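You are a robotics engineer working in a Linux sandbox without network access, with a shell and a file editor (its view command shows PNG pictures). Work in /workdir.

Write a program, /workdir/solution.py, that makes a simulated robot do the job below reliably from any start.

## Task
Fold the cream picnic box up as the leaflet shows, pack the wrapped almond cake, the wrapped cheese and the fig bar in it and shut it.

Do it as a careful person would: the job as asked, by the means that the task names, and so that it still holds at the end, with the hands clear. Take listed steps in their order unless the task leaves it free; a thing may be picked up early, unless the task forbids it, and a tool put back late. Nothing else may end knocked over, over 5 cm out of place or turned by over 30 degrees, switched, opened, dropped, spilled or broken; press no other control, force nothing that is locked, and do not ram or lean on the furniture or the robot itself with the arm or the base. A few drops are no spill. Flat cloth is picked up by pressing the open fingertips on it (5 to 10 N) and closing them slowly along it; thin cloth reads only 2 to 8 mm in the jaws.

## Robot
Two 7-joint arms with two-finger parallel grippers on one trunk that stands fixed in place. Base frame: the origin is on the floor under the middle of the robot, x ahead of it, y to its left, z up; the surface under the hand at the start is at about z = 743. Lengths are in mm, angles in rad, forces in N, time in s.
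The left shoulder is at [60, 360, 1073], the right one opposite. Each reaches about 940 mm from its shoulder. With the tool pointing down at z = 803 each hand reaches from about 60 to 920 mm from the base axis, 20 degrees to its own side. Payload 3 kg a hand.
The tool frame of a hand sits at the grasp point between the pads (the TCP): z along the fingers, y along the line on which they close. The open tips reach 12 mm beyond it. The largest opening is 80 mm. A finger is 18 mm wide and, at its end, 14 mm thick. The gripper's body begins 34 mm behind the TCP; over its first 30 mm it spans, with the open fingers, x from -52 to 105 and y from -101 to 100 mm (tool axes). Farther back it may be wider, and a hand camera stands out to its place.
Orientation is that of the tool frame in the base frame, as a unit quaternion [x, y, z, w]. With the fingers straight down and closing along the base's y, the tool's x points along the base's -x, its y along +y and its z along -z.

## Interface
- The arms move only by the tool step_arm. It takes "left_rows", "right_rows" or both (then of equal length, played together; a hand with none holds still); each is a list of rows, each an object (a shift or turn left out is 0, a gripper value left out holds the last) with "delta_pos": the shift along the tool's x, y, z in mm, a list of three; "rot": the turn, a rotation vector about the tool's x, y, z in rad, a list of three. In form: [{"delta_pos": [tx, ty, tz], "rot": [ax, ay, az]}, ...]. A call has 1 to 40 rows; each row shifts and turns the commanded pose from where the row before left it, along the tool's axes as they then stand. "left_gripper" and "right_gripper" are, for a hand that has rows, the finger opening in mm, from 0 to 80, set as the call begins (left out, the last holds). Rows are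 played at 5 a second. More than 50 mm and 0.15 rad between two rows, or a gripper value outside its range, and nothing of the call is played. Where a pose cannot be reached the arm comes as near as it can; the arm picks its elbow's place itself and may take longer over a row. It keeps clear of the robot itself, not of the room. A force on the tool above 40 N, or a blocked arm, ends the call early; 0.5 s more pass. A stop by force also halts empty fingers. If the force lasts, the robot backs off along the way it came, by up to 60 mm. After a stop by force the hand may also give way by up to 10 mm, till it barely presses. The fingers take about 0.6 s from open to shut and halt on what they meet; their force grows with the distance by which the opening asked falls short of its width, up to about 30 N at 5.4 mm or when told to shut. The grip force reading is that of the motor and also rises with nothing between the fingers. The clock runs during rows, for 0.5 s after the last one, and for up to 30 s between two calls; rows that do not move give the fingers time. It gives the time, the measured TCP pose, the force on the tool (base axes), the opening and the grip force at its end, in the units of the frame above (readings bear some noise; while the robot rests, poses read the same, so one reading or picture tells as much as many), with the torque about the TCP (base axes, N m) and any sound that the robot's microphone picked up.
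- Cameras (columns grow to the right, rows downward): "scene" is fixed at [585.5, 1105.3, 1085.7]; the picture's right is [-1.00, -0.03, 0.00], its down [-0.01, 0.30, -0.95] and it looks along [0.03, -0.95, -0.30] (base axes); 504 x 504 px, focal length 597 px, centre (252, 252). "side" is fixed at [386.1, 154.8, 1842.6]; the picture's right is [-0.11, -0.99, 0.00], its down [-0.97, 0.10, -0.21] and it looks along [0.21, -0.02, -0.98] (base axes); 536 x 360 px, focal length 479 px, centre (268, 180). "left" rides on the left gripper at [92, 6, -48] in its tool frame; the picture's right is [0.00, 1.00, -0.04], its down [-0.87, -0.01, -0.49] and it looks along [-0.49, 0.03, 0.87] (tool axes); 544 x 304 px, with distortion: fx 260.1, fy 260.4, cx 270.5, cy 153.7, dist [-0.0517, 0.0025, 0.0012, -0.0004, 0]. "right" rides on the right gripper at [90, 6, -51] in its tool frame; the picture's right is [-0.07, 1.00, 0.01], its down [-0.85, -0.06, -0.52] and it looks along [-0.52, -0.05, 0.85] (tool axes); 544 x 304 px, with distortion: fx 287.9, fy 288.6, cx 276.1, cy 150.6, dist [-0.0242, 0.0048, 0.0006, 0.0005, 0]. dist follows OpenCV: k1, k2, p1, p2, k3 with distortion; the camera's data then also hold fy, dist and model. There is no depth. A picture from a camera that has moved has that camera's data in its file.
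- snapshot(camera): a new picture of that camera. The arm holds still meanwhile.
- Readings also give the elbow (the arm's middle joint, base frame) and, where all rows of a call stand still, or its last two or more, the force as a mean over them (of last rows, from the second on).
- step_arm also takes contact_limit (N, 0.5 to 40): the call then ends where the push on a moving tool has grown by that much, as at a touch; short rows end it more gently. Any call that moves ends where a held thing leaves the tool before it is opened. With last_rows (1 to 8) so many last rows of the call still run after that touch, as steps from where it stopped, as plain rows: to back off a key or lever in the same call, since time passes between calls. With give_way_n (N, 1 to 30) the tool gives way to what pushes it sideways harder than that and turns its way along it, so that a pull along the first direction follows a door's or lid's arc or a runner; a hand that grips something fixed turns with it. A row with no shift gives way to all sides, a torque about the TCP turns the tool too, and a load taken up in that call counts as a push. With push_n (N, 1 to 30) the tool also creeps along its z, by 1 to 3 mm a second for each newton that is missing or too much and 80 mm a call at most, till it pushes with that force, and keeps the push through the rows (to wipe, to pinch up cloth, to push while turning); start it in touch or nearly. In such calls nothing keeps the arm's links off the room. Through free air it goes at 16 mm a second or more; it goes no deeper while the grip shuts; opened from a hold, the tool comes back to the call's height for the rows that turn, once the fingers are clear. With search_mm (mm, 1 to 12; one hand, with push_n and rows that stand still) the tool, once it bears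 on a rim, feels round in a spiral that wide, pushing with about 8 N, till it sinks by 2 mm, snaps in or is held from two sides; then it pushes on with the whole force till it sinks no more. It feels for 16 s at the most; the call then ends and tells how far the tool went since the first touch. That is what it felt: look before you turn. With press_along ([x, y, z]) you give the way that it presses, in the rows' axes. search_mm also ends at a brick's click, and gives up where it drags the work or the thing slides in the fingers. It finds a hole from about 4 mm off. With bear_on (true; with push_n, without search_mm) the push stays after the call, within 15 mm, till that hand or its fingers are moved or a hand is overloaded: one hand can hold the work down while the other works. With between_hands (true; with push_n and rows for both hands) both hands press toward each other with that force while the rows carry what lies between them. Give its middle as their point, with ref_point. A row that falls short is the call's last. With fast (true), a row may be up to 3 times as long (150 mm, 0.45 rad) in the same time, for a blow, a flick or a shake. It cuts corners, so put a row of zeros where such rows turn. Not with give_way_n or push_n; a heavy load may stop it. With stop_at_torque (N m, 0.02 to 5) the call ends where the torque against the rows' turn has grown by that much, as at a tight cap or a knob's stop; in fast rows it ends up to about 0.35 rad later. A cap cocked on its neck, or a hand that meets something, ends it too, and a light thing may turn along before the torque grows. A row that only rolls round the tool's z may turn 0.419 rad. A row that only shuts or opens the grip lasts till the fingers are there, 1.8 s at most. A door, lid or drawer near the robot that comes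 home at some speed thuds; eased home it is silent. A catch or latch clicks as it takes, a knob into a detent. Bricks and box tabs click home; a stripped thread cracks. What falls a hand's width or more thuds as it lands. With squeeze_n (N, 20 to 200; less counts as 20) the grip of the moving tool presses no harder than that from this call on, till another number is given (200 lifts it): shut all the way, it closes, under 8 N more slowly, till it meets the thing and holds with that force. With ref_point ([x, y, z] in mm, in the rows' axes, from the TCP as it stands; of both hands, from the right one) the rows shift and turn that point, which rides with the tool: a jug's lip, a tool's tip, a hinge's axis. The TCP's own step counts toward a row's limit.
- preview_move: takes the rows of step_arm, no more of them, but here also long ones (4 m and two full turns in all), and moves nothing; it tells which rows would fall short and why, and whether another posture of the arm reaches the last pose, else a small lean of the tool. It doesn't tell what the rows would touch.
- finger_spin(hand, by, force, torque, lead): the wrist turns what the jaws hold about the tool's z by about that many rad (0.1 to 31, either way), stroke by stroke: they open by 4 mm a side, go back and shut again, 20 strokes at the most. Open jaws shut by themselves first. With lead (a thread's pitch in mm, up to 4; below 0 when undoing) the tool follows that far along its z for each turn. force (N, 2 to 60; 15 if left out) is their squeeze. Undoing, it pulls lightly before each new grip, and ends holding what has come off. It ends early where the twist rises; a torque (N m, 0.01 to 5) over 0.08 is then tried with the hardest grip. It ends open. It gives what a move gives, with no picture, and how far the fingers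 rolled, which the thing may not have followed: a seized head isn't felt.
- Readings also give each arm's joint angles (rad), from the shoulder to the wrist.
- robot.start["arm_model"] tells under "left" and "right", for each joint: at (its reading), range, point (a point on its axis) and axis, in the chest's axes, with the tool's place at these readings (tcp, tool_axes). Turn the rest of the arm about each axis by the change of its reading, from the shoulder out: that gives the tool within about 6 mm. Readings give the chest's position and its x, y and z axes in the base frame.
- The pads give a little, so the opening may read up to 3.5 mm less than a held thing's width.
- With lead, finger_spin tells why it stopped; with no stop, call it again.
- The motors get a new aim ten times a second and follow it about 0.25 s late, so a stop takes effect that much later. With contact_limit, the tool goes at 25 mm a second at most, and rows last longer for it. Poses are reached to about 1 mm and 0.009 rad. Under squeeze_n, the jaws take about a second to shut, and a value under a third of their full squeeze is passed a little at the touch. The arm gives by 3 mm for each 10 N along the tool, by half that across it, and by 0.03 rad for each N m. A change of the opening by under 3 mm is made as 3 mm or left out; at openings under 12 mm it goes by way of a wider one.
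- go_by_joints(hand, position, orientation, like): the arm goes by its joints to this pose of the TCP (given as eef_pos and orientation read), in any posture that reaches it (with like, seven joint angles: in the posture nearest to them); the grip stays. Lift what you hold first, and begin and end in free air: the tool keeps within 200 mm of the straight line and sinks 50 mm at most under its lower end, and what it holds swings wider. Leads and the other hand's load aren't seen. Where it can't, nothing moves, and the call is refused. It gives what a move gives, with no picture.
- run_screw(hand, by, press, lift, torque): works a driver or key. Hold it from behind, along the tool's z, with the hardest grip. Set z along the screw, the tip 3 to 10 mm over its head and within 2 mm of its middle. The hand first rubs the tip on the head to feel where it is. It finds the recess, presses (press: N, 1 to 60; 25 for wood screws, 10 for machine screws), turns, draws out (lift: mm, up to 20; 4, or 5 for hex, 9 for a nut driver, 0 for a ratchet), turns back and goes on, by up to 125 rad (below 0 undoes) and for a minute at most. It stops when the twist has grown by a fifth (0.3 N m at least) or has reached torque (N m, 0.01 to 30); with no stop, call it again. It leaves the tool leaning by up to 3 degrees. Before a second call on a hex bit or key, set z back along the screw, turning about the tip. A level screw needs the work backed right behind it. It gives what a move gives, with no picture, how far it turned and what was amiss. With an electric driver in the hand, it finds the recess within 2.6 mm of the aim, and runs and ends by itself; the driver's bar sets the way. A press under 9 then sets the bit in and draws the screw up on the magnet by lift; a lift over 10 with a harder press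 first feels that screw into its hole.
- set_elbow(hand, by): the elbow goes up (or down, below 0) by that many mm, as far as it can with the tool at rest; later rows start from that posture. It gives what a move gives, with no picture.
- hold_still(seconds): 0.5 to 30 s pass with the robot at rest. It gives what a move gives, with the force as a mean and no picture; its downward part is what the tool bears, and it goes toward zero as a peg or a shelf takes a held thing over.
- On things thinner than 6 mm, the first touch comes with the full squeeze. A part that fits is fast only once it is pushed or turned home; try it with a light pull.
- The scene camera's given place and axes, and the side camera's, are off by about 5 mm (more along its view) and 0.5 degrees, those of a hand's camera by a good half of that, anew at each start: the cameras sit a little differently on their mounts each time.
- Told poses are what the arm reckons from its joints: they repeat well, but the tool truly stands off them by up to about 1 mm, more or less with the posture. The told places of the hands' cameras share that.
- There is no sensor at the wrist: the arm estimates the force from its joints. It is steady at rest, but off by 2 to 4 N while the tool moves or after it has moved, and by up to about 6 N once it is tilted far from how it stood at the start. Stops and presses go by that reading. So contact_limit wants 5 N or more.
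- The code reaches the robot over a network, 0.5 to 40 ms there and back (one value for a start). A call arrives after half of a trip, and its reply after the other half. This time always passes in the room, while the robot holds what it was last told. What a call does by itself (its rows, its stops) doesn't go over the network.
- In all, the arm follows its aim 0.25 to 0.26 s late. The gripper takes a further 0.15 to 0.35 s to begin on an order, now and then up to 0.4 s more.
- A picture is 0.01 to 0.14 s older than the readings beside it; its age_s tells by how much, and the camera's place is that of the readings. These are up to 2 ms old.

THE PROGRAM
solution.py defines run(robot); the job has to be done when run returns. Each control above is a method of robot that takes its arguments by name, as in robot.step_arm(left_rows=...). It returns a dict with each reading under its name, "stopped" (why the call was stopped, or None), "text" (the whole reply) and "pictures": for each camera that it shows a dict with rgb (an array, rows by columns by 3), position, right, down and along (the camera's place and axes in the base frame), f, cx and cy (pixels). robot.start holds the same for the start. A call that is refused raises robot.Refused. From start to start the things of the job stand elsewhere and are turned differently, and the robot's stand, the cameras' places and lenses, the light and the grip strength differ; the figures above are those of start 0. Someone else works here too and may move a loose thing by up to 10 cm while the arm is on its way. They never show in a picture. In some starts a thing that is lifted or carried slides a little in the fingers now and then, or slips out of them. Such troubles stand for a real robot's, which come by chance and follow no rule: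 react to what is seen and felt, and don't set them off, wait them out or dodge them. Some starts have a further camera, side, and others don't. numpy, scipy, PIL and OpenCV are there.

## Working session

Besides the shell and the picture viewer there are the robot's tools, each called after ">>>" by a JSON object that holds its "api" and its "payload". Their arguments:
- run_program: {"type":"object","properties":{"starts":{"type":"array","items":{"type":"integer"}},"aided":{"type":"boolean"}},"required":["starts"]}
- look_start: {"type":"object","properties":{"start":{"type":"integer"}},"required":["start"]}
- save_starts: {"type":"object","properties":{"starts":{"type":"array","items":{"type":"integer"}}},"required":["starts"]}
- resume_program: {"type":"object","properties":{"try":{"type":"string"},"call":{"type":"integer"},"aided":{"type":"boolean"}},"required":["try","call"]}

Start 0 reads:
t: 0.0
left_eef_pos: [608.0, 335.9, 1044.1]
left_orientation: [0.002, 1.0, 0.0, 0.0]
left_ft_force: [0.0, 0.0, 0.0]
left_moment: [0.0, 0.0, 0.0]
left_finger_gap: 80.0
left_gripper_force: 0.1
left_joint angles: [0.042, 0.03, 0.002, 2.105, 0.0, 1.007, 0.04]
left_elbow: [151.9, 356.1, 1386.0]
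right_eef_pos: [633.1, -283.6, 999.1]
right_orientation: [0.0, 1.0, 0.0, 0.001]
right_ft_force: [0.0, 0.0, 0.0]
right_moment: [0.0, 0.0, 0.0]
right_finger_gap: 80.0
right_gripper_force: 0.1
right_joint angles: [0.098, 0.168, 0.037, 2.049, -0.007, 0.925, 0.138]
right_elbow: [192.9, -344.2, 1371.1]
chest position: [-0.0, -0.0, 1073.0]
chest axes: [[1.0, -0.0004, 0.0], [0.0004, 1.0, 0.0], [0.0, 0.0, 1.0]]
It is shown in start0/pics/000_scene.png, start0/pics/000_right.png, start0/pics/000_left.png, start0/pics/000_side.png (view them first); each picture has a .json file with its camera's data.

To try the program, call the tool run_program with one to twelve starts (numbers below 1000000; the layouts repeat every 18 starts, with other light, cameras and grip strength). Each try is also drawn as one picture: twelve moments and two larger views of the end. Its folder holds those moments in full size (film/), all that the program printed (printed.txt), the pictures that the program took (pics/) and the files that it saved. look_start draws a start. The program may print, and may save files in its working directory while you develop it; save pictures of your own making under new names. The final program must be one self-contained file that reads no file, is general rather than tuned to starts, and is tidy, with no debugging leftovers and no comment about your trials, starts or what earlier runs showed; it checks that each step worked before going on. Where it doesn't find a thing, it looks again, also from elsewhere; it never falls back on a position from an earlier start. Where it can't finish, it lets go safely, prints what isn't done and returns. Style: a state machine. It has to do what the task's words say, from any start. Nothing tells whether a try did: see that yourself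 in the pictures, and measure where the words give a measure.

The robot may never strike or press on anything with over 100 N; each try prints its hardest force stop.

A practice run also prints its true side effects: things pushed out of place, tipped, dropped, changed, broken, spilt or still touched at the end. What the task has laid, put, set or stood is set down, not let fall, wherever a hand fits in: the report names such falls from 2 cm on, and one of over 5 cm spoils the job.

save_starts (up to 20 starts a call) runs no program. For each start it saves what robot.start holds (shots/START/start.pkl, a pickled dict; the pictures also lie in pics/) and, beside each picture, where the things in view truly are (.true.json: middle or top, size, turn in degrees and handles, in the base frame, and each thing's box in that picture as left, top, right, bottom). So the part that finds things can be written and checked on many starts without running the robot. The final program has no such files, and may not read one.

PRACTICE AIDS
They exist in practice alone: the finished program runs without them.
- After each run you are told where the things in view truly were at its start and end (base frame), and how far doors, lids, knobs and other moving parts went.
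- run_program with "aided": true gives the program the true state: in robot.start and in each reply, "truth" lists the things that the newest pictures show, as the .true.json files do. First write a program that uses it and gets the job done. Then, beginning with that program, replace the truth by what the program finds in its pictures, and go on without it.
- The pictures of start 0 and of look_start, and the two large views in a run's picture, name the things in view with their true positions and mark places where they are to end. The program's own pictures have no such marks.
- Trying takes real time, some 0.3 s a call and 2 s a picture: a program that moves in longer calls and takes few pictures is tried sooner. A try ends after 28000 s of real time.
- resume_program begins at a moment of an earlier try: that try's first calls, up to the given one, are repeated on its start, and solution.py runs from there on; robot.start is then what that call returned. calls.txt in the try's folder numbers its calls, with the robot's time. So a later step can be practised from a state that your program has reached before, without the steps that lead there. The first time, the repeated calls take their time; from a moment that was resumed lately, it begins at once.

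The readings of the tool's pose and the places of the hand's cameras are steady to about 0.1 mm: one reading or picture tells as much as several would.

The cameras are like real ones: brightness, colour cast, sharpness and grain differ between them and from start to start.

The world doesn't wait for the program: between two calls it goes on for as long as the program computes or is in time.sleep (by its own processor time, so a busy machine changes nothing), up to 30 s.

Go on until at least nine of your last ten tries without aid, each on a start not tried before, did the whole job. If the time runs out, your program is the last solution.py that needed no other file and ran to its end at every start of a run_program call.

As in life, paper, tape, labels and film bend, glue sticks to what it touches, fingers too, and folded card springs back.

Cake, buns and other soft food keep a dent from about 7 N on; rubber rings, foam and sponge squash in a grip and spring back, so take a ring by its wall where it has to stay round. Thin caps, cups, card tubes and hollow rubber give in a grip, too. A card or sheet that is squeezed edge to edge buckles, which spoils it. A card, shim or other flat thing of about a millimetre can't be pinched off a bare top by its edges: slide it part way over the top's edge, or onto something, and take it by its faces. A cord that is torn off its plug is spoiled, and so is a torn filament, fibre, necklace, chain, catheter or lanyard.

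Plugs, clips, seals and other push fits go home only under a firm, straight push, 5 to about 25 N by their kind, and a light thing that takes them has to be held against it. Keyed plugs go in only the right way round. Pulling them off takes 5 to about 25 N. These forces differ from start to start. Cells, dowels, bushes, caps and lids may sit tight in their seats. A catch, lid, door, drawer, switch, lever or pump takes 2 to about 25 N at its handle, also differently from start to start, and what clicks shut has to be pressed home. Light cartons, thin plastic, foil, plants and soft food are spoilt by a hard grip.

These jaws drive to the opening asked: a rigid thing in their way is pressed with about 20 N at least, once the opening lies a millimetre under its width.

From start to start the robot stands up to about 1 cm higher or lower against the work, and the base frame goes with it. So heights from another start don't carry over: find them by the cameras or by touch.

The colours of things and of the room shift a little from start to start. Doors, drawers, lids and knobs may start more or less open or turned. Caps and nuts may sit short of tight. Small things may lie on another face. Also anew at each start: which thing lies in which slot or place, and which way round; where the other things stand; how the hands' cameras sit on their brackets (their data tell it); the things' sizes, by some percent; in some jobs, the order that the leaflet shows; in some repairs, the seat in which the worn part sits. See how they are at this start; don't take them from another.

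```bash
cd /workdir; ls -laR . | head -50; cat start0/pics/*.json; nproc; free -g; python3 -c "import cv2, scipy, numpy; print(cv2.__version__, scipy.__version__, numpy.__version__)"
```

```text
.:
total 16
drwxr-xr-x  4 agent agent 4096 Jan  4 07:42 .
drwxr-xr-x 22 root  root  4096 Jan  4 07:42 ..
drwxr-xr-x  2 agent agent 4096 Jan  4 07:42 pics
drwxr-xr-x  3 agent agent 4096 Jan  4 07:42 start0

./pics:
total 8
drwxr-xr-x 2 agent agent 4096 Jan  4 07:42 .
drwxr-xr-x 4 agent agent 4096 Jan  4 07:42 ..

./start0:
total 12
drwxr-xr-x 3 agent agent 4096 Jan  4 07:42 .
drwxr-xr-x 4 agent agent 4096 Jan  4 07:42 ..
drwxr-xr-x 2 agent agent 4096 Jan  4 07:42 pics

./start0/pics:
total 1152
drwxr-xr-x 2 agent agent   4096 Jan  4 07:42 .
drwxr-xr-x 3 agent agent   4096 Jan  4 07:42 ..
-rw-r--r-- 1 agent agent    276 Jan  1  1970 000_left.json
-rw-r--r-- 1 agent agent 222273 Jan  1  1970 000_left.png
-rw-r--r-- 1 agent agent    276 Jan  1  1970 000_right.json
-rw-r--r-- 1 agent agent 226049 Jan  1  1970 000_right.png
-rw-r--r-- 1 agent agent    194 Jan  1  1970 000_scene.json
-rw-r--r-- 1 agent agent 424860 Jan  1  1970 000_scene.png
-rw-r--r-- 1 agent agent    197 Jan  1  1970 000_side.json
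-rw-r--r-- 1 agent agent 274414 Jan  1  1970 000_side.png
{"position": [515.7, 342.4, 1091.6], "right": [-0.0013, 0.9993, 0.0371], "down": [0.8713, -0.0171, 0.4905], "along": [0.4908, 0.0329, -0.8706], "f": 260.1, "cx": 270.5, "cy": 153.7, "fy": 260.4, "dist": [-0.0517, 0.0025, 0.0012, -0.0004, 0], "model": "radial", "age_s": 0.031}{"position": [543.6, -279.2, 1050.0], "right": [0.0738, 0.9972, -0.0113], "down": [0.8507, -0.057, 0.5226], "along": [0.5205, -0.0482, -0.8525], "f": 287.9, "cx": 276.1, "cy": 150.6, "fy": 288.6, "dist": [-0.0242, 0.0048, 0.0006, 0.0005, 0], "model": "radial", "age_s": 0.032}{"position": [585.5, 1105.3, 1085.7], "right": [-0.9996, -0.03, 0.0], "down": [-0.009, 0.2997, -0.954], "along": [0.0286, -0.9536, -0.2998], "f": 596.8, "cx": 252.0, "cy": 252.0, "age_s": 0.102}{"position": [386.1, 154.8, 1842.6], "right": [-0.1068, -0.9943, 0.0], "down": [-0.9728, 0.1044, -0.2068], "along": [0.2057, -0.0221, -0.9784], "f": 479.1, "cx": 268.0, "cy": 180.0, "age_s": 0.114}2
               total        used        free      shared  buff/cache   available
Mem:               3           0           3           0           0           3
Swap:              0           0           0
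4.12.0 1.16.1 2.3.5
```

View /workdir/start0/pics/000_scene.png

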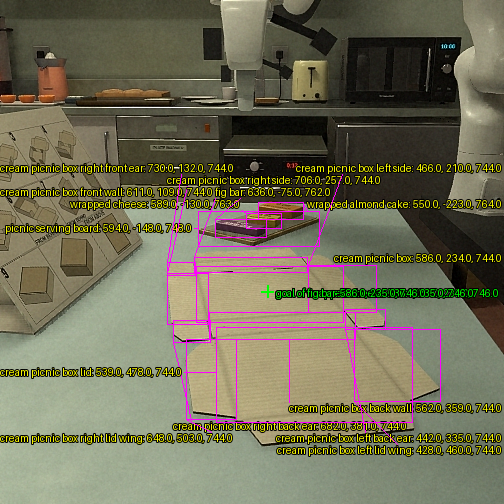

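View /workdir/start0/pics/000_side.png

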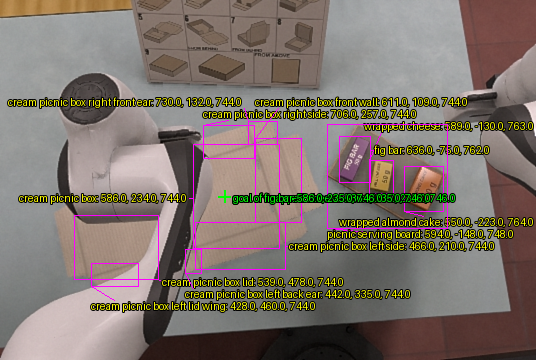

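View /workdir/start0/pics/000_left.png

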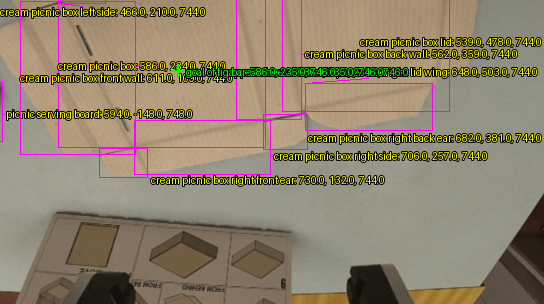

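View /workdir/start0/pics/000_right.png

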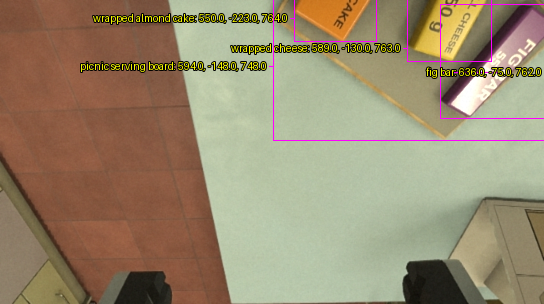

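>>> {"api": "save_starts", "payload": {"starts": [0,1,2,3,4,5,6,7,8,9,10,11,12,13,14,15,16,17]}}

```text
shots/0: start.pkl, pics/000_scene.true.json, pics/000_right.true.json, pics/000_left.true.json, pics/000_side.true.json
shots/1: start.pkl, pics/000_scene.true.json, pics/000_right.true.json, pics/000_left.true.json, pics/000_side.true.json
shots/2: start.pkl, pics/000_scene.true.json, pics/000_right.true.json, pics/000_left.true.json, pics/000_side.true.json
shots/3: start.pkl, pics/000_scene.true.json, pics/000_right.true.json, pics/000_left.true.json, pics/000_side.true.json
shots/4: start.pkl, pics/000_scene.true.json, pics/000_right.true.json, pics/000_left.true.json, pics/000_side.true.json
shots/5: start.pkl, pics/000_scene.true.json, pics/000_right.true.json, pics/000_left.true.json, pics/000_side.true.json
shots/6: start.pkl, pics/000_scene.true.json, pics/000_right.true.json, pics/000_left.true.json, pics/000_side.true.json
shots/7: start.pkl, pics/000_scene.true.json, pics/000_right.true.json, pics/000_left.true.json, pics/000_side.true.json
shots/8: start.pkl, pics/000_scene.true.json, pics/000_right.true.json, pics/000_left.true.json, pics/000_side.true.json
shots/9: start.pkl, pics/000_scene.true.json, pics/000_right.true.json, pics/000_left.true.json, pics/000_side.true.json
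shots/10: start.pkl, pics/000_scene.true.json, pics/000_right.true.json, pics/000_left.true.json, pics/000_side.true.json
shots/11: start.pkl, pics/000_scene.true.json, pics/000_right.true.json, pics/000_left.true.json, pics/000_side.true.json
shots/12: start.pkl, pics/000_scene.true.json, pics/000_right.true.json, pics/000_left.true.json, pics/000_side.true.json
shots/13: start.pkl, pics/000_scene.true.json, pics/000_right.true.json, pics/000_left.true.json, pics/000_side.true.json
shots/14: start.pkl, pics/000_scene.true.json, pics/000_right.true.json, pics/000_left.true.json, pics/000_side.true.json
shots/15: start.pkl, pics/000_scene.true.json, pics/000_right.true.json, pics/000_left.true.json, pics/000_side.true.json
shots/16: start.pkl, pics/000_scene.true.json, pics/000_right.true.json, pics/000_left.true.json, pics/000_side.true.json
shots/17: start.pkl, pics/000_scene.true.json, pics/000_right.true.json, pics/000_left.true.json, pics/000_side.true.json
```

```bash
cd /workdir; ls -R shots/0; cat shots/0/pics/000_scene.true.json; echo; python3 -c "
import pickle
s=pickle.load(open('shots/0/start.pkl','rb'))
for k,v in s.items():
    if k!='pictures': print(k,':',v)
for k,v in s['pictures'].items(): print(k,{a:(b if a!='rgb' else b.shape) for a,b in v.items()})
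"
```

```text
shots/0:
pics
start.pkl

shots/0/pics:
000_left.json
000_left.png
000_left.true.json
000_right.json
000_right.png
000_right.true.json
000_scene.json
000_scene.png
000_scene.true.json
000_side.json
000_side.png
000_side.true.json
{"time_s": 0.0, "things": [{"name": "cream picnic box", "centre": [586.0, 234.0, 744.0], "size": [193.0, 203.0, 3.0], "yaw": 11.0, "tilt": 0, "foot_top_z": [743.0, 746.0], "box": [196, 266, 343, 322]}, {"name": "wrapped almond cake", "centre": [550.0, -223.0, 764.0], "size": [91.0, 54.0, 20.0], "yaw": -33.0, "tilt": 0, "foot_top_z": [754.0, 774.0], "box": [258, 202, 303, 219]}, {"name": "cream picnic box inside", "top": [586.0, 235.0, 746.0], "size": [166.0, 166.0], "yaw": 11.0}, {"name": "wrapped cheese", "centre": [589.0, -130.0, 763.0], "size": [68.0, 42.0, 19.0], "yaw": -19.0, "tilt": 0, "foot_top_z": [754.0, 772.0], "box": [246, 213, 281, 228]}, {"name": "fig bar", "centre": [636.0, -75.0, 762.0], "size": [105.0, 34.0, 17.0], "yaw": -31.0, "tilt": 0, "foot_top_z": [754.0, 771.0], "box": [215, 219, 266, 237]}, {"name": "picnic serving board", "centre": [594.0, -148.0, 748.0], "size": [149.0, 240.0, 11.0], "yaw": 143.0, "tilt": 0, "foot_top_z": [743.0, 754.0], "box": [198, 211, 319, 246]}, {"name": "cream picnic box back wall", "centre": [562.0, 359.0, 744.0], "moves": "turns", "axis": [0.98, 0.19, 0.0], "pivot": [567.0, 333.0, 744.0], "now": -0.0, "shut_open": [90.0, 0.0], "box": [209, 312, 355, 339]}, {"name": "cream picnic box right back ear", "centre": [682.0, 381.0, 744.0], "handles": [[673.0, 402.0, 744.0]], "moves": "turns", "axis": [0.98, 0.19, 0.0], "pivot": [688.0, 353.0, 744.0], "now": 0.0, "shut_open": [90.0, 0.0], "box": [173, 320, 210, 342]}, {"name": "cream picnic box right side", "centre": [706.0, 257.0, 744.0],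 "moves": "turns", "axis": [0.19, -0.98, 0.0], "pivot": [681.0, 252.0, 744.0], "now": 0.0, "shut_open": [90.0, 0.0], "box": [167, 273, 208, 324]}, {"name": "cream picnic box lid", "centre": [539.0, 478.0, 744.0], "moves": "turns", "axis": [0.98, 0.19, 0.0], "pivot": [557.0, 383.0, 744.0], "now": 0.0, "shut_open": [90.0, 0.0], "box": [216, 327, 412, 422]}, {"name": "cream picnic box left back ear", "centre": [442.0, 335.0, 744.0], "handles": [[448.0, 358.0, 744.0]], "moves": "turns", "axis": [0.98, 0.19, 0.0], "pivot": [447.0, 307.0, 744.0], "now": 0.0, "shut_open": [90.0, 0.0], "box": [345, 309, 385, 329]}, {"name": "cream picnic box right lid wing", "centre": [648.0, 503.0, 744.0], "handles": [[660.0, 517.0, 744.0]], "moves": "turns", "axis": [0.19, -0.98, 0.0], "pivot": [629.0, 496.0, 744.0], "now": 0.0, "shut_open": [90.0, 0.0], "box": [186, 339, 236, 419]}, {"name": "cream picnic box left side", "centre": [466.0, 210.0, 744.0], "moves": "turns", "axis": [-0.19, 0.98, 0.0], "pivot": [492.0, 215.0, 744.0], "now": 0.0, "shut_open": [90.0, 0.0], "box": [308, 265, 376, 312]}, {"name": "cream picnic box left lid wing", "centre": [428.0, 460.0, 744.0], "handles": [[411.0, 469.0, 744.0]], "moves": "turns", "axis": [-0.19, 0.98, 0.0], "pivot": [448.0, 461.0, 744.0], "now": 0.0, "shut_open": [90.0, 0.0], "box": [354, 329, 440, 401]}, {"name": "cream picnic box front wall", "centre": [611.0, 109.0, 744.0], "moves": "turns", "axis": [-0.98, -0.19, 0.0], "pivot": [606.0, 134.0, 744.0], "now": -0.0, "shut_open": [90.0, 0.0], "box": [194, 257, 307, 272]}, {"name": "cream picnic box right front ear", "centre": [730.0, 132.0, 744.0], "handles": [[731.0, 109.0, 744.0]], "moves": "turns", "axis": [-0.98, -0.19, 0.0], "pivot": [726.0, 161.0, 744.0], "now": -0.0, "shut_open": [90.0, 0.0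], "box": [167, 262, 195, 275]}]}
stopped : None
text : t: 0.0
left_eef_pos: [608.0, 335.9, 1044.1]
left_orientation: [0.002, 1.0, 0.0, 0.0]
left_ft_force: [0.0, 0.0, 0.0]
left_moment: [0.0, 0.0, 0.0]
left_finger_gap: 80.0
left_gripper_force: 0.1
left_joint angles: [0.042, 0.03, 0.002, 2.105, 0.0, 1.007, 0.04]
left_elbow: [151.9, 356.1, 1386.0]
right_eef_pos: [633.1, -283.6, 999.1]
right_orientation: [0.0, 1.0, 0.0, 0.001]
right_ft_force: [0.0, 0.0, 0.0]
right_moment: [0.0, 0.0, 0.0]
right_finger_gap: 80.0
right_gripper_force: 0.1
right_joint angles: [0.098, 0.168, 0.037, 2.049, -0.007, 0.925, 0.138]
right_elbow: [192.9, -344.2, 1371.1]
chest position: [-0.0, -0.0, 1073.0]
chest axes: [[1.0, -0.0004, 0.0], [0.0004, 1.0, 0.0], [0.0, 0.0, 1.0]]
t : 0.0
left_eef_pos : [608.0, 335.9, 1044.1]
left_orientation : [0.002, 1.0, 0.0, 0.0]
left_ft_force : [0.0, 0.0, 0.0]
left_moment : [0.0, 0.0, 0.0]
left_finger_gap : 80.0
left_gripper_force : 0.1
left_joint angles : [0.042, 0.03, 0.002, 2.105, 0.0, 1.007, 0.04]
left_elbow : [151.9, 356.1, 1386.0]
right_eef_pos : [633.1, -283.6, 999.1]
right_orientation : [0.0, 1.0, 0.0, 0.001]
right_ft_force : [0.0, 0.0, 0.0]
right_moment : [0.0, 0.0, 0.0]
right_finger_gap : 80.0
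right_gripper_force : 0.1
right_joint angles : [0.098, 0.168, 0.037, 2.049, -0.007, 0.925, 0.138]
right_elbow : [192.9, -344.2, 1371.1]
chest position : [-0.0, -0.0, 1073.0]
chest axes : [[1.0, -0.0004, 0.0], [0.0004, 1.0, 0.0], [0.0, 0.0, 1.0]]
arm_model : {'left': {'at': [0.04119, 0.02932, 0.00244, 2.10522, -0.00035, 1.00705, 0.04067], 'range': [[-2.86234, 2.86234], [-1.72788, 1.72788], [-2.86234, 2.86234], [0.10472, 3.03687], [-2.86234, 2.86234], [-0.57596, 3.12414], [-3.64774, 2.07694]], 'point': [[60.0, 360.0, 0.0], [60.0, 360.0, 0.0], [69.2, 359.6, 315.9], [151.6, 356.0, 313.4], [520.0, 340.0, 178.0], [520.0, 340.0, 178.0], [607.9, 336.2, 71.0]], 'axis': [[0.0, 0.0, -1.0], [0.0411, 0.9992, 0.0], [-0.0293, 0.0012, -0.9996], [0.0435, 0.9991, -0.0001], [-0.8445, 0.0368, 0.5343], [0.0437, 0.999, 0.0002], [0.0, -0.0002, 1.0]], 'slides': [False, False, False, False, False, False, False], 'tcp': [607.9, 336.2, -29.0], 'tool_axes': [[-1.0, 0.003, 0.0], [0.003, 1.0, 0.0002], [0.0, 0.0002, -1.0]]}, 'right': {'at': [0.09809, 0.16685, 0.03613, 2.04902, -0.0075, 0.92485, 0.13875], 'range': [[-2.86234, 2.86234], [-1.72788, 1.72788], [-2.86234, 2.86234], [0.10472, 3.03687], [-2.86234, 2.86234], [-0.57596, 3.12414], [-3.64774, 2.07694]], 'point': [[60.0, -360.0, 0.0], [60.0, -360.0, 0.0], [112.2, -354.9, 311.6], [192.9, -343.9, 297.9], [546.0, -295.4, 133.0], [546.0, -295.4, 133.0], [633.3, -283.2, 26.1]], 'axis': [[0.0, 0.0, 1.0], [-0.098, 0.9952, 0.0], [0.1653, 0.0163, 0.9861], [-0.1334, 0.991, 0.006], [0.7915, 0.1102, -0.6012], [-0.1379, 0.9905, 0.0001], [0.001, 0.0002, -1.0]], 'slides': [False, False, False, False, False, False, False], 'tcp': [633.4, -283.2, -73.9], 'tool_axes': [[-1.0, 0.0004, -0.001], [0.0004, 1.0, 0.0002], [0.001, 0.0002, -1.0]]}}
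scene {'position': array([ 585.5, 1105.3, 1085.7]), 'right': array([-0.9996, -0.03  ,  0.    ]), 'down': array([-0.009 ,  0.2997, -0.954 ]), 'along': array([ 0.0286, -0.9536, -0.2998]), 'f': 596.8, 'cx': 252.0, 'cy': 252.0, 'age_s': 0.102, 'rgb': (504, 504, 3)}
right {'position': array([ 543.6, -279.2, 1050. ]), 'right': array([ 0.0738,  0.9972, -0.0113]), 'down': array([ 0.8507, -0.057 ,  0.5226]), 'along': array([ 0.5205, -0.0482, -0.8525]), 'f': 287.9, 'cx': 276.1, 'cy': 150.6, 'fy': 288.6, 'dist': array([-0.0242,  0.0048,  0.0006,  0.0005,  0.    ]), 'model': 'radial', 'age_s': 0.032, 'rgb': (304, 544, 3)}
left {'position': array([ 515.7,  342.4, 1091.6]), 'right': array([-0.0013,  0.9993,  0.0371]), 'down': array([ 0.8713, -0.0171,  0.4905]), 'along': array([ 0.4908,  0.0329, -0.8706]), 'f': 260.1, 'cx': 270.5, 'cy': 153.7, 'fy': 260.4, 'dist': array([-0.0517,  0.0025,  0.0012, -0.0004,  0.    ]), 'model': 'radial', 'age_s': 0.031, 'rgb': (304, 544, 3)}
side {'position': array([ 386.1,  154.8, 1842.6]), 'right': array([-0.1068, -0.9943,  0.    ]), 'down': array([-0.9728,  0.1044, -0.2068]), 'along': array([ 0.2057, -0.0221, -0.9784]), 'f': 479.1, 'cx': 268.0, 'cy': 180.0, 'age_s': 0.114, 'rgb': (360, 536, 3)}
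```

```bash
cd /workdir; mkdir -p v; python3 -c "
import pickle,numpy as np,cv2
for cam in ['side','scene']:
  ims=[]
  for i in range(18):
    s=pickle.load(open(f'shots/{i}/start.pkl','rb'))
    p=s['pictures']
    if cam in p:
        im=p[cam]['rgb'][:,:,::-1].copy()
    else: im=np.zeros((360,536,3),np.uint8)
    print(i,cam,list(p),im.shape, p[cam]['position'] if cam in p else None, s['left_eef_pos'],s['right_eef_pos'])
    im=cv2.resize(im,(536,360) if cam=='side' else (400,400))
    cv2.putText(im,str(i),(5,25),0,1,(0,255,255),2)
    ims.append(im)
  for k in range(2):
    cv2.imwrite(f'v/{cam}{k}.png',np.vstack([np.hstack(ims[9*k+3*r:9*k+3*r+3]) for r in range(3)]))
"
```

```text
0 side ['scene', 'right', 'left', 'side'] (360, 536, 3) [ 386.1  154.8 1842.6] [608.0, 335.9, 1044.1] [633.1, -283.6, 999.1]
1 side ['scene', 'right', 'left', 'side'] (360, 536, 3) [ 802.3  249.5 1842.1] [469.1, 256.9, 1070.7] [583.0, -199.8, 1060.7]
2 side ['scene', 'right', 'left', 'side'] (360, 536, 3) [ 337.    37.3 1763.6] [595.8, 288.1, 992.9] [602.6, -207.2, 1076.4]
3 side ['scene', 'right', 'left', 'side'] (360, 536, 3) [  54.7   22.5 2132.9] [520.4, 293.4, 1020.4] [645.1, -176.1, 988.8]
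4 side ['scene', 'right', 'left', 'side'] (360, 536, 3) [ 786.8  334.9 1777.4] [529.5, 166.5, 969.7] [505.4, -222.7, 988.7]
5 side ['scene', 'right', 'left', 'side'] (360, 536, 3) [ 860.8  251.1 1790.7] [479.6, 73.1, 988.3] [580.3, -345.4, 1002.3]
6 side ['scene', 'right', 'left', 'side'] (360, 536, 3) [ 296.7   -8.6 1789.7] [605.2, 227.4, 1081.4] [570.2, -281.2, 1034.6]
7 side ['scene', 'right', 'left', 'side'] (360, 536, 3) [ 838.4  256.  2194. ] [460.4, 283.0, 1015.9] [537.9, -195.6, 1071.9]
8 side ['scene', 'right', 'left', 'side'] (360, 536, 3) [ 350.1  -61.8 1815.5] [567.9, 196.6, 1069.9] [567.6, -385.8, 1074.2]
9 side ['scene', 'right', 'left', 'side'] (360, 536, 3) [ 660.2  166.5 1857. ] [582.6, 315.5, 977.6] [526.6, -167.3, 1073.6]
10 side ['scene', 'right', 'left', 'side'] (360, 536, 3) [ 468.6 -102.  1817.5] [667.3, 156.4, 1068.4] [515.6, -309.5, 979.6]
11 side ['scene', 'right', 'left', 'side'] (360, 536, 3) [ 899.2  222.8 1760.7] [575.5, 144.4, 1041.9] [591.9, -264.0, 1023.0]
12 side ['scene', 'right', 'left', 'side'] (360, 536, 3) [1032.8  357.5 2118.2] [560.2, 290.2, 1016.1] [647.0, -243.3, 1003.2]
13 side ['scene', 'right', 'left', 'side'] (360, 536, 3) [ 473.4  435.8 1830. ] [506.3, 222.0, 1019.1] [554.8, -281.5, 1023.8]
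14 side ['scene', 'right', 'left', 'side'] (360, 536, 3) [ 867.6  363.7 1803.6] [482.3, 279.0, 1066.1] [675.3, -154.9, 1043.7]
15 side ['scene', 'right', 'left', 'side'] (360, 536, 3) [ 697.   188.1 2156. ] [620.2, 264.8, 972.8] [506.0, -150.4, 1054.5]
16 side ['scene', 'right', 'left', 'side'] (360, 536, 3) [ 394.6  514.9 1839.3] [614.4, 233.8, 977.5] [518.1, -180.1, 1051.4]
17 side ['scene', 'right', 'left', 'side'] (360, 536, 3) [  65.1   69.7 2134.5] [505.7, 186.0, 1039.1] [524.7, -290.5, 1037.4]
0 scene ['scene', 'right', 'left', 'side'] (504, 504, 3) [ 585.5 1105.3 1085.7] [608.0, 335.9, 1044.1] [633.1, -283.6, 999.1]
1 scene ['scene', 'right', 'left', 'side'] (504, 504, 3) [ 416.2 1060.3 1299.4] [469.1, 256.9, 1070.7] [583.0, -199.8, 1060.7]
2 scene ['scene', 'right', 'left', 'side'] (504, 504, 3) [ 105.4  857.2 1209.9] [595.8, 288.1, 992.9] [602.6, -207.2, 1076.4]
3 scene ['scene', 'right', 'left', 'side'] (504, 504, 3) [-169.4 1145.4 1423.1] [520.4, 293.4, 1020.4] [645.1, -176.1, 988.8]
4 scene ['scene', 'right', 'left', 'side'] (504, 504, 3) [  17.3  859.6 1226.4] [529.5, 166.5, 969.7] [505.4, -222.7, 988.7]
5 scene ['scene', 'right', 'left', 'side'] (504, 504, 3) [ 296.6 1205.3 1375.8] [479.6, 73.1, 988.3] [580.3, -345.4, 1002.3]
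6 scene ['scene', 'right', 'left', 'side'] (504, 504, 3) [ 152.3 -644.1 1140.5] [605.2, 227.4, 1081.4] [570.2, -281.2, 1034.6]
7 scene ['scene', 'right', 'left', 'side'] (504, 504, 3) [  51.5 1016.4 1095. ] [460.4, 283.0, 1015.9] [537.9, -195.6, 1071.9]
8 scene ['scene', 'right', 'left', 'side'] (504, 504, 3) [ 452.1  874.5 1207.1] [567.9, 196.6, 1069.9] [567.6, -385.8, 1074.2]
9 scene ['scene', 'right', 'left', 'side'] (504, 504, 3) [ 181.8 1016.8 1174.7] [582.6, 315.5, 977.6] [526.6, -167.3, 1073.6]
10 scene ['scene', 'right', 'left', 'side'] (504, 504, 3) [ 297.7  984.  1167.5] [667.3, 156.4, 1068.4] [515.6, -309.5, 979.6]
11 scene ['scene', 'right', 'left', 'side'] (504, 504, 3) [ 359.9  994.  1121.1] [575.5, 144.4, 1041.9] [591.9, -264.0, 1023.0]
12 scene ['scene', 'right', 'left', 'side'] (504, 504, 3) [ 159.3  952.5 1214.8] [560.2, 290.2, 1016.1] [647.0, -243.3, 1003.2]
13 scene ['scene', 'right', 'left', 'side'] (504, 504, 3) [ 177.2  969.6 1189.3] [506.3, 222.0, 1019.1] [554.8, -281.5, 1023.8]
14 scene ['scene', 'right', 'left', 'side'] (504, 504, 3) [ 307.  1110.9 1228.7] [482.3, 279.0, 1066.1] [675.3, -154.9, 1043.7]
15 scene ['scene', 'right', 'left', 'side'] (504, 504, 3) [  36.4  881.4 1222.2] [620.2, 264.8, 972.8] [506.0, -150.4, 1054.5]
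16 scene ['scene', 'right', 'left', 'side'] (504, 504, 3) [ -38.9  906.7 1138. ] [614.4, 233.8, 977.5] [518.1, -180.1, 1051.4]
17 scene ['scene', 'right', 'left', 'side'] (504, 504, 3) [  16.3  789.9 1282.6] [505.7, 186.0, 1039.1] [524.7, -290.5, 1037.4]
```

View /workdir/v/side0.png

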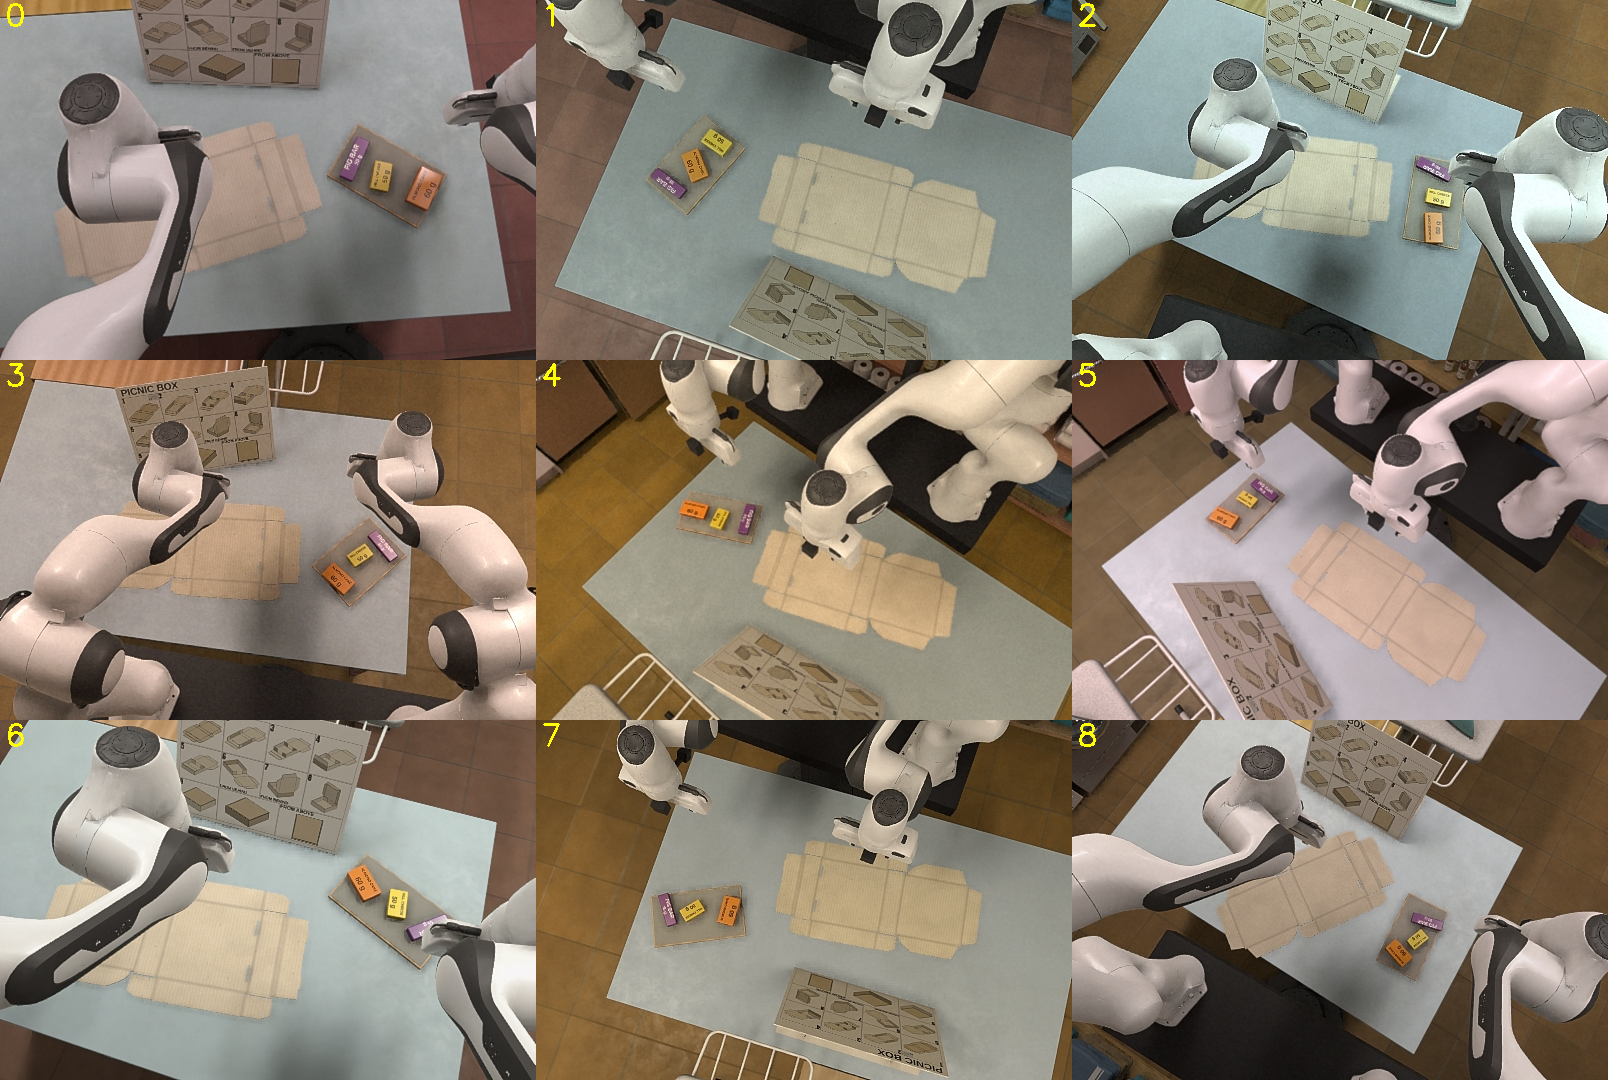

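View /workdir/v/side1.png

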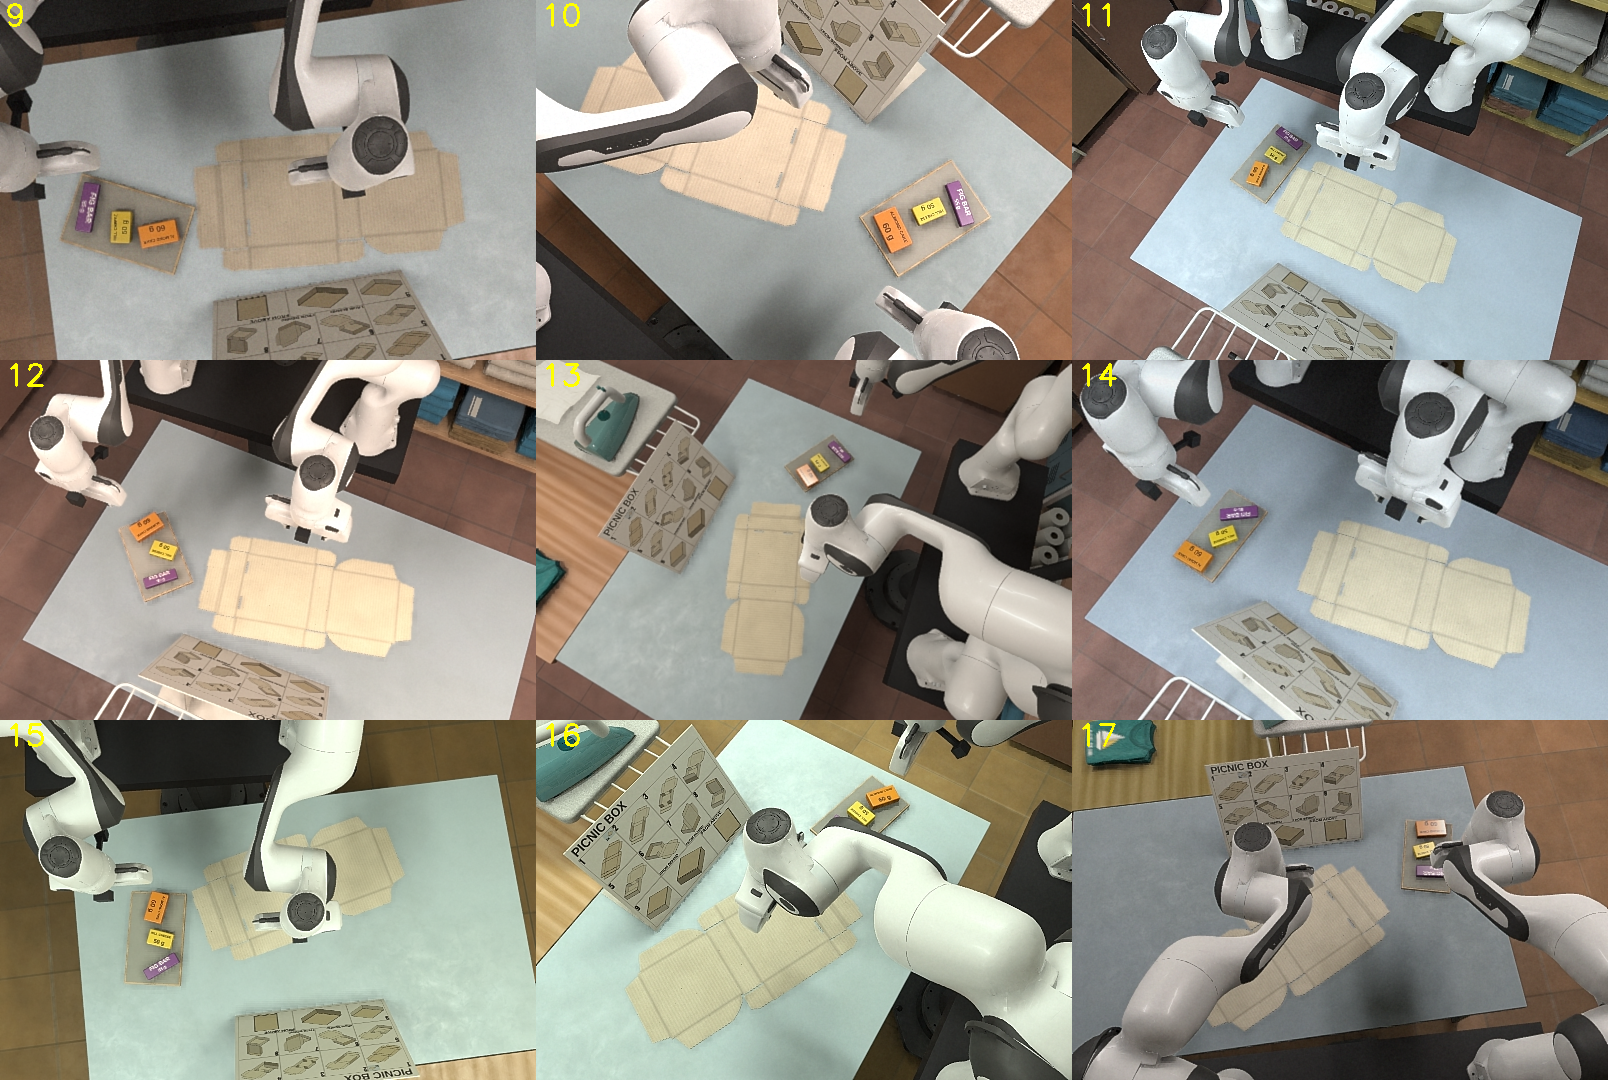

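View /workdir/v/scene0.png

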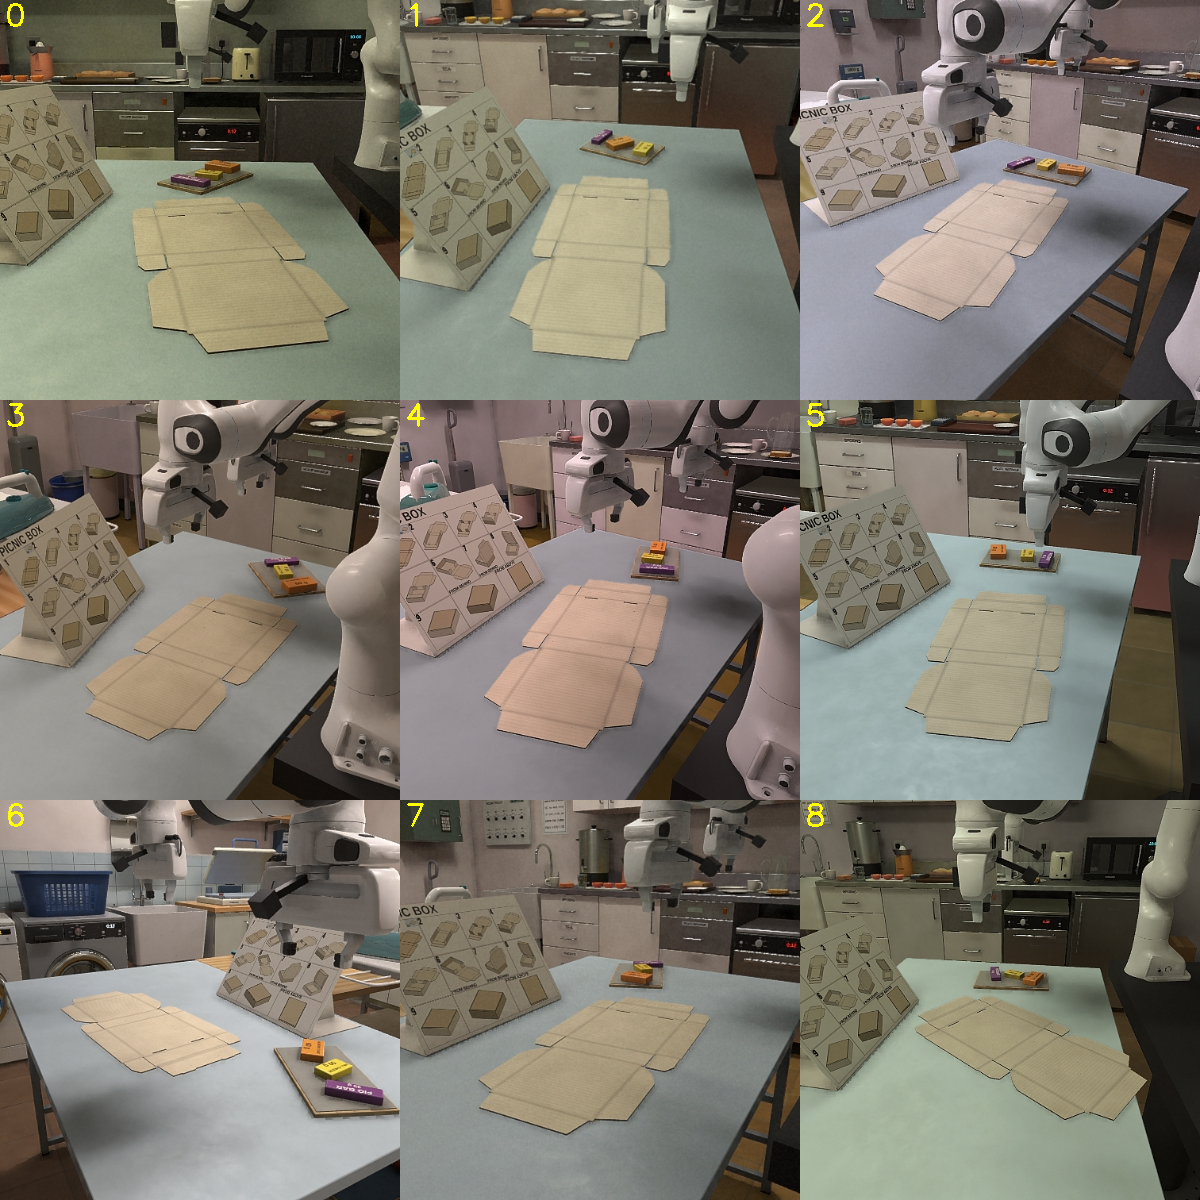

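View /workdir/v/scene1.png

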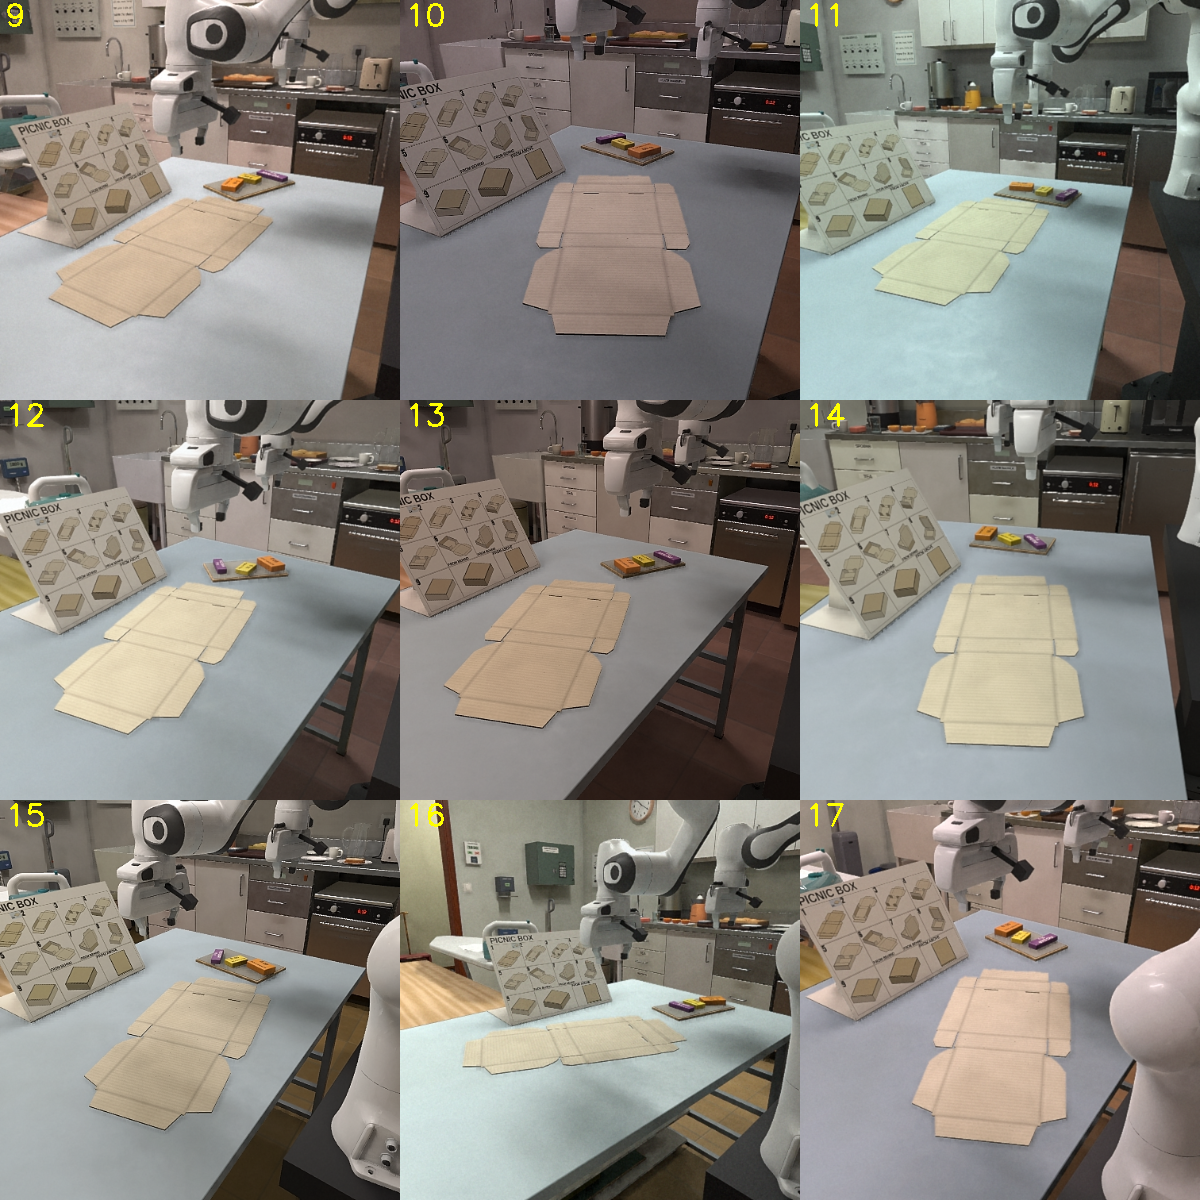

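```bash
cd /workdir; cat > truth.py <<'E'
import json,glob
def truth(i):
    T={}
    for f in glob.glob(f'/workdir/shots/{i}/pics/*.true.json'):
        for t in json.load(open(f))['things']: T[t['name'].replace('cream picnic ','')]=t
    return T
E
python3 -c "
from truth import *
names=set()
for i in range(18):
    T=truth(i); names|=set(T)
    b=T['box']; print(i,b['centre'],b['size'],b['yaw'],'| board',T['picnic serving board']['centre'],T['picnic serving board']['yaw'],'|',*[(T[n]['size']) for n in ['wrapped almond cake','wrapped cheese','fig bar']])
print(names)
T=truth(1)
for n,t in T.items():
    t.pop('box',0);t.pop('name');print(n,t)
"
```

```text
0 [586.0, 234.0, 744.0] [193.0, 203.0, 3.0] 11.0 | board [594.0, -148.0, 748.0] 143.0 | [91.0, 54.0, 20.0] [68.0, 42.0, 19.0] [105.0, 34.0, 17.0]
1 [617.0, 280.0, 751.0] [193.0, 203.0, 3.0] 8.0 | board [667.0, -130.0, 755.0] 74.0 | [82.0, 48.0, 21.0] [73.0, 45.0, 19.0] [98.0, 31.0, 18.0]
2 [593.0, 171.0, 748.0] [193.0, 203.0, 3.0] 9.0 | board [638.0, -172.0, 752.0] 95.0 | [86.0, 51.0, 20.0] [71.0, 44.0, 19.0] [108.0, 35.0, 16.0]
3 [482.0, 212.0, 741.0] [193.0, 203.0, 3.0] 6.0 | board [510.0, -172.0, 744.0] 50.0 | [87.0, 51.0, 21.0] [69.0, 42.0, 17.0] [102.0, 33.0, 16.0]
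4 [516.0, 189.0, 735.0] [193.0, 203.0, 3.0] 22.0 | board [586.0, -198.0, 739.0] -153.0 | [85.0, 50.0, 20.0] [67.0, 41.0, 18.0] [102.0, 33.0, 18.0]
5 [572.0, 84.0, 740.0] [193.0, 203.0, 3.0] 5.0 | board [618.0, -367.0, 744.0] -88.0 | [84.0, 50.0, 20.0] [64.0, 39.0, 18.0] [102.0, 33.0, 17.0]
6 [578.0, 199.0, 746.0] [193.0, 203.0, 3.0] 4.0 | board [757.0, -183.0, 750.0] -28.0 | [80.0, 47.0, 19.0] [67.0, 41.0, 17.0] [96.0, 31.0, 18.0]Traceback (most recent call last):
  File "<string>", line 6, in <module>
    b=T['box']; print(i,b['centre'],b['size'],b['yaw'],'| board',T['picnic serving board']['centre'],T['picnic serving board']['yaw'],'|',*[(T[n]['size']) for n in ['wrapped almond cake','wrapped cheese','fig bar']])
                                                                 ~^^^^^^^^^^^^^^^^^^^^^^^^
KeyError: 'picnic serving board'
```

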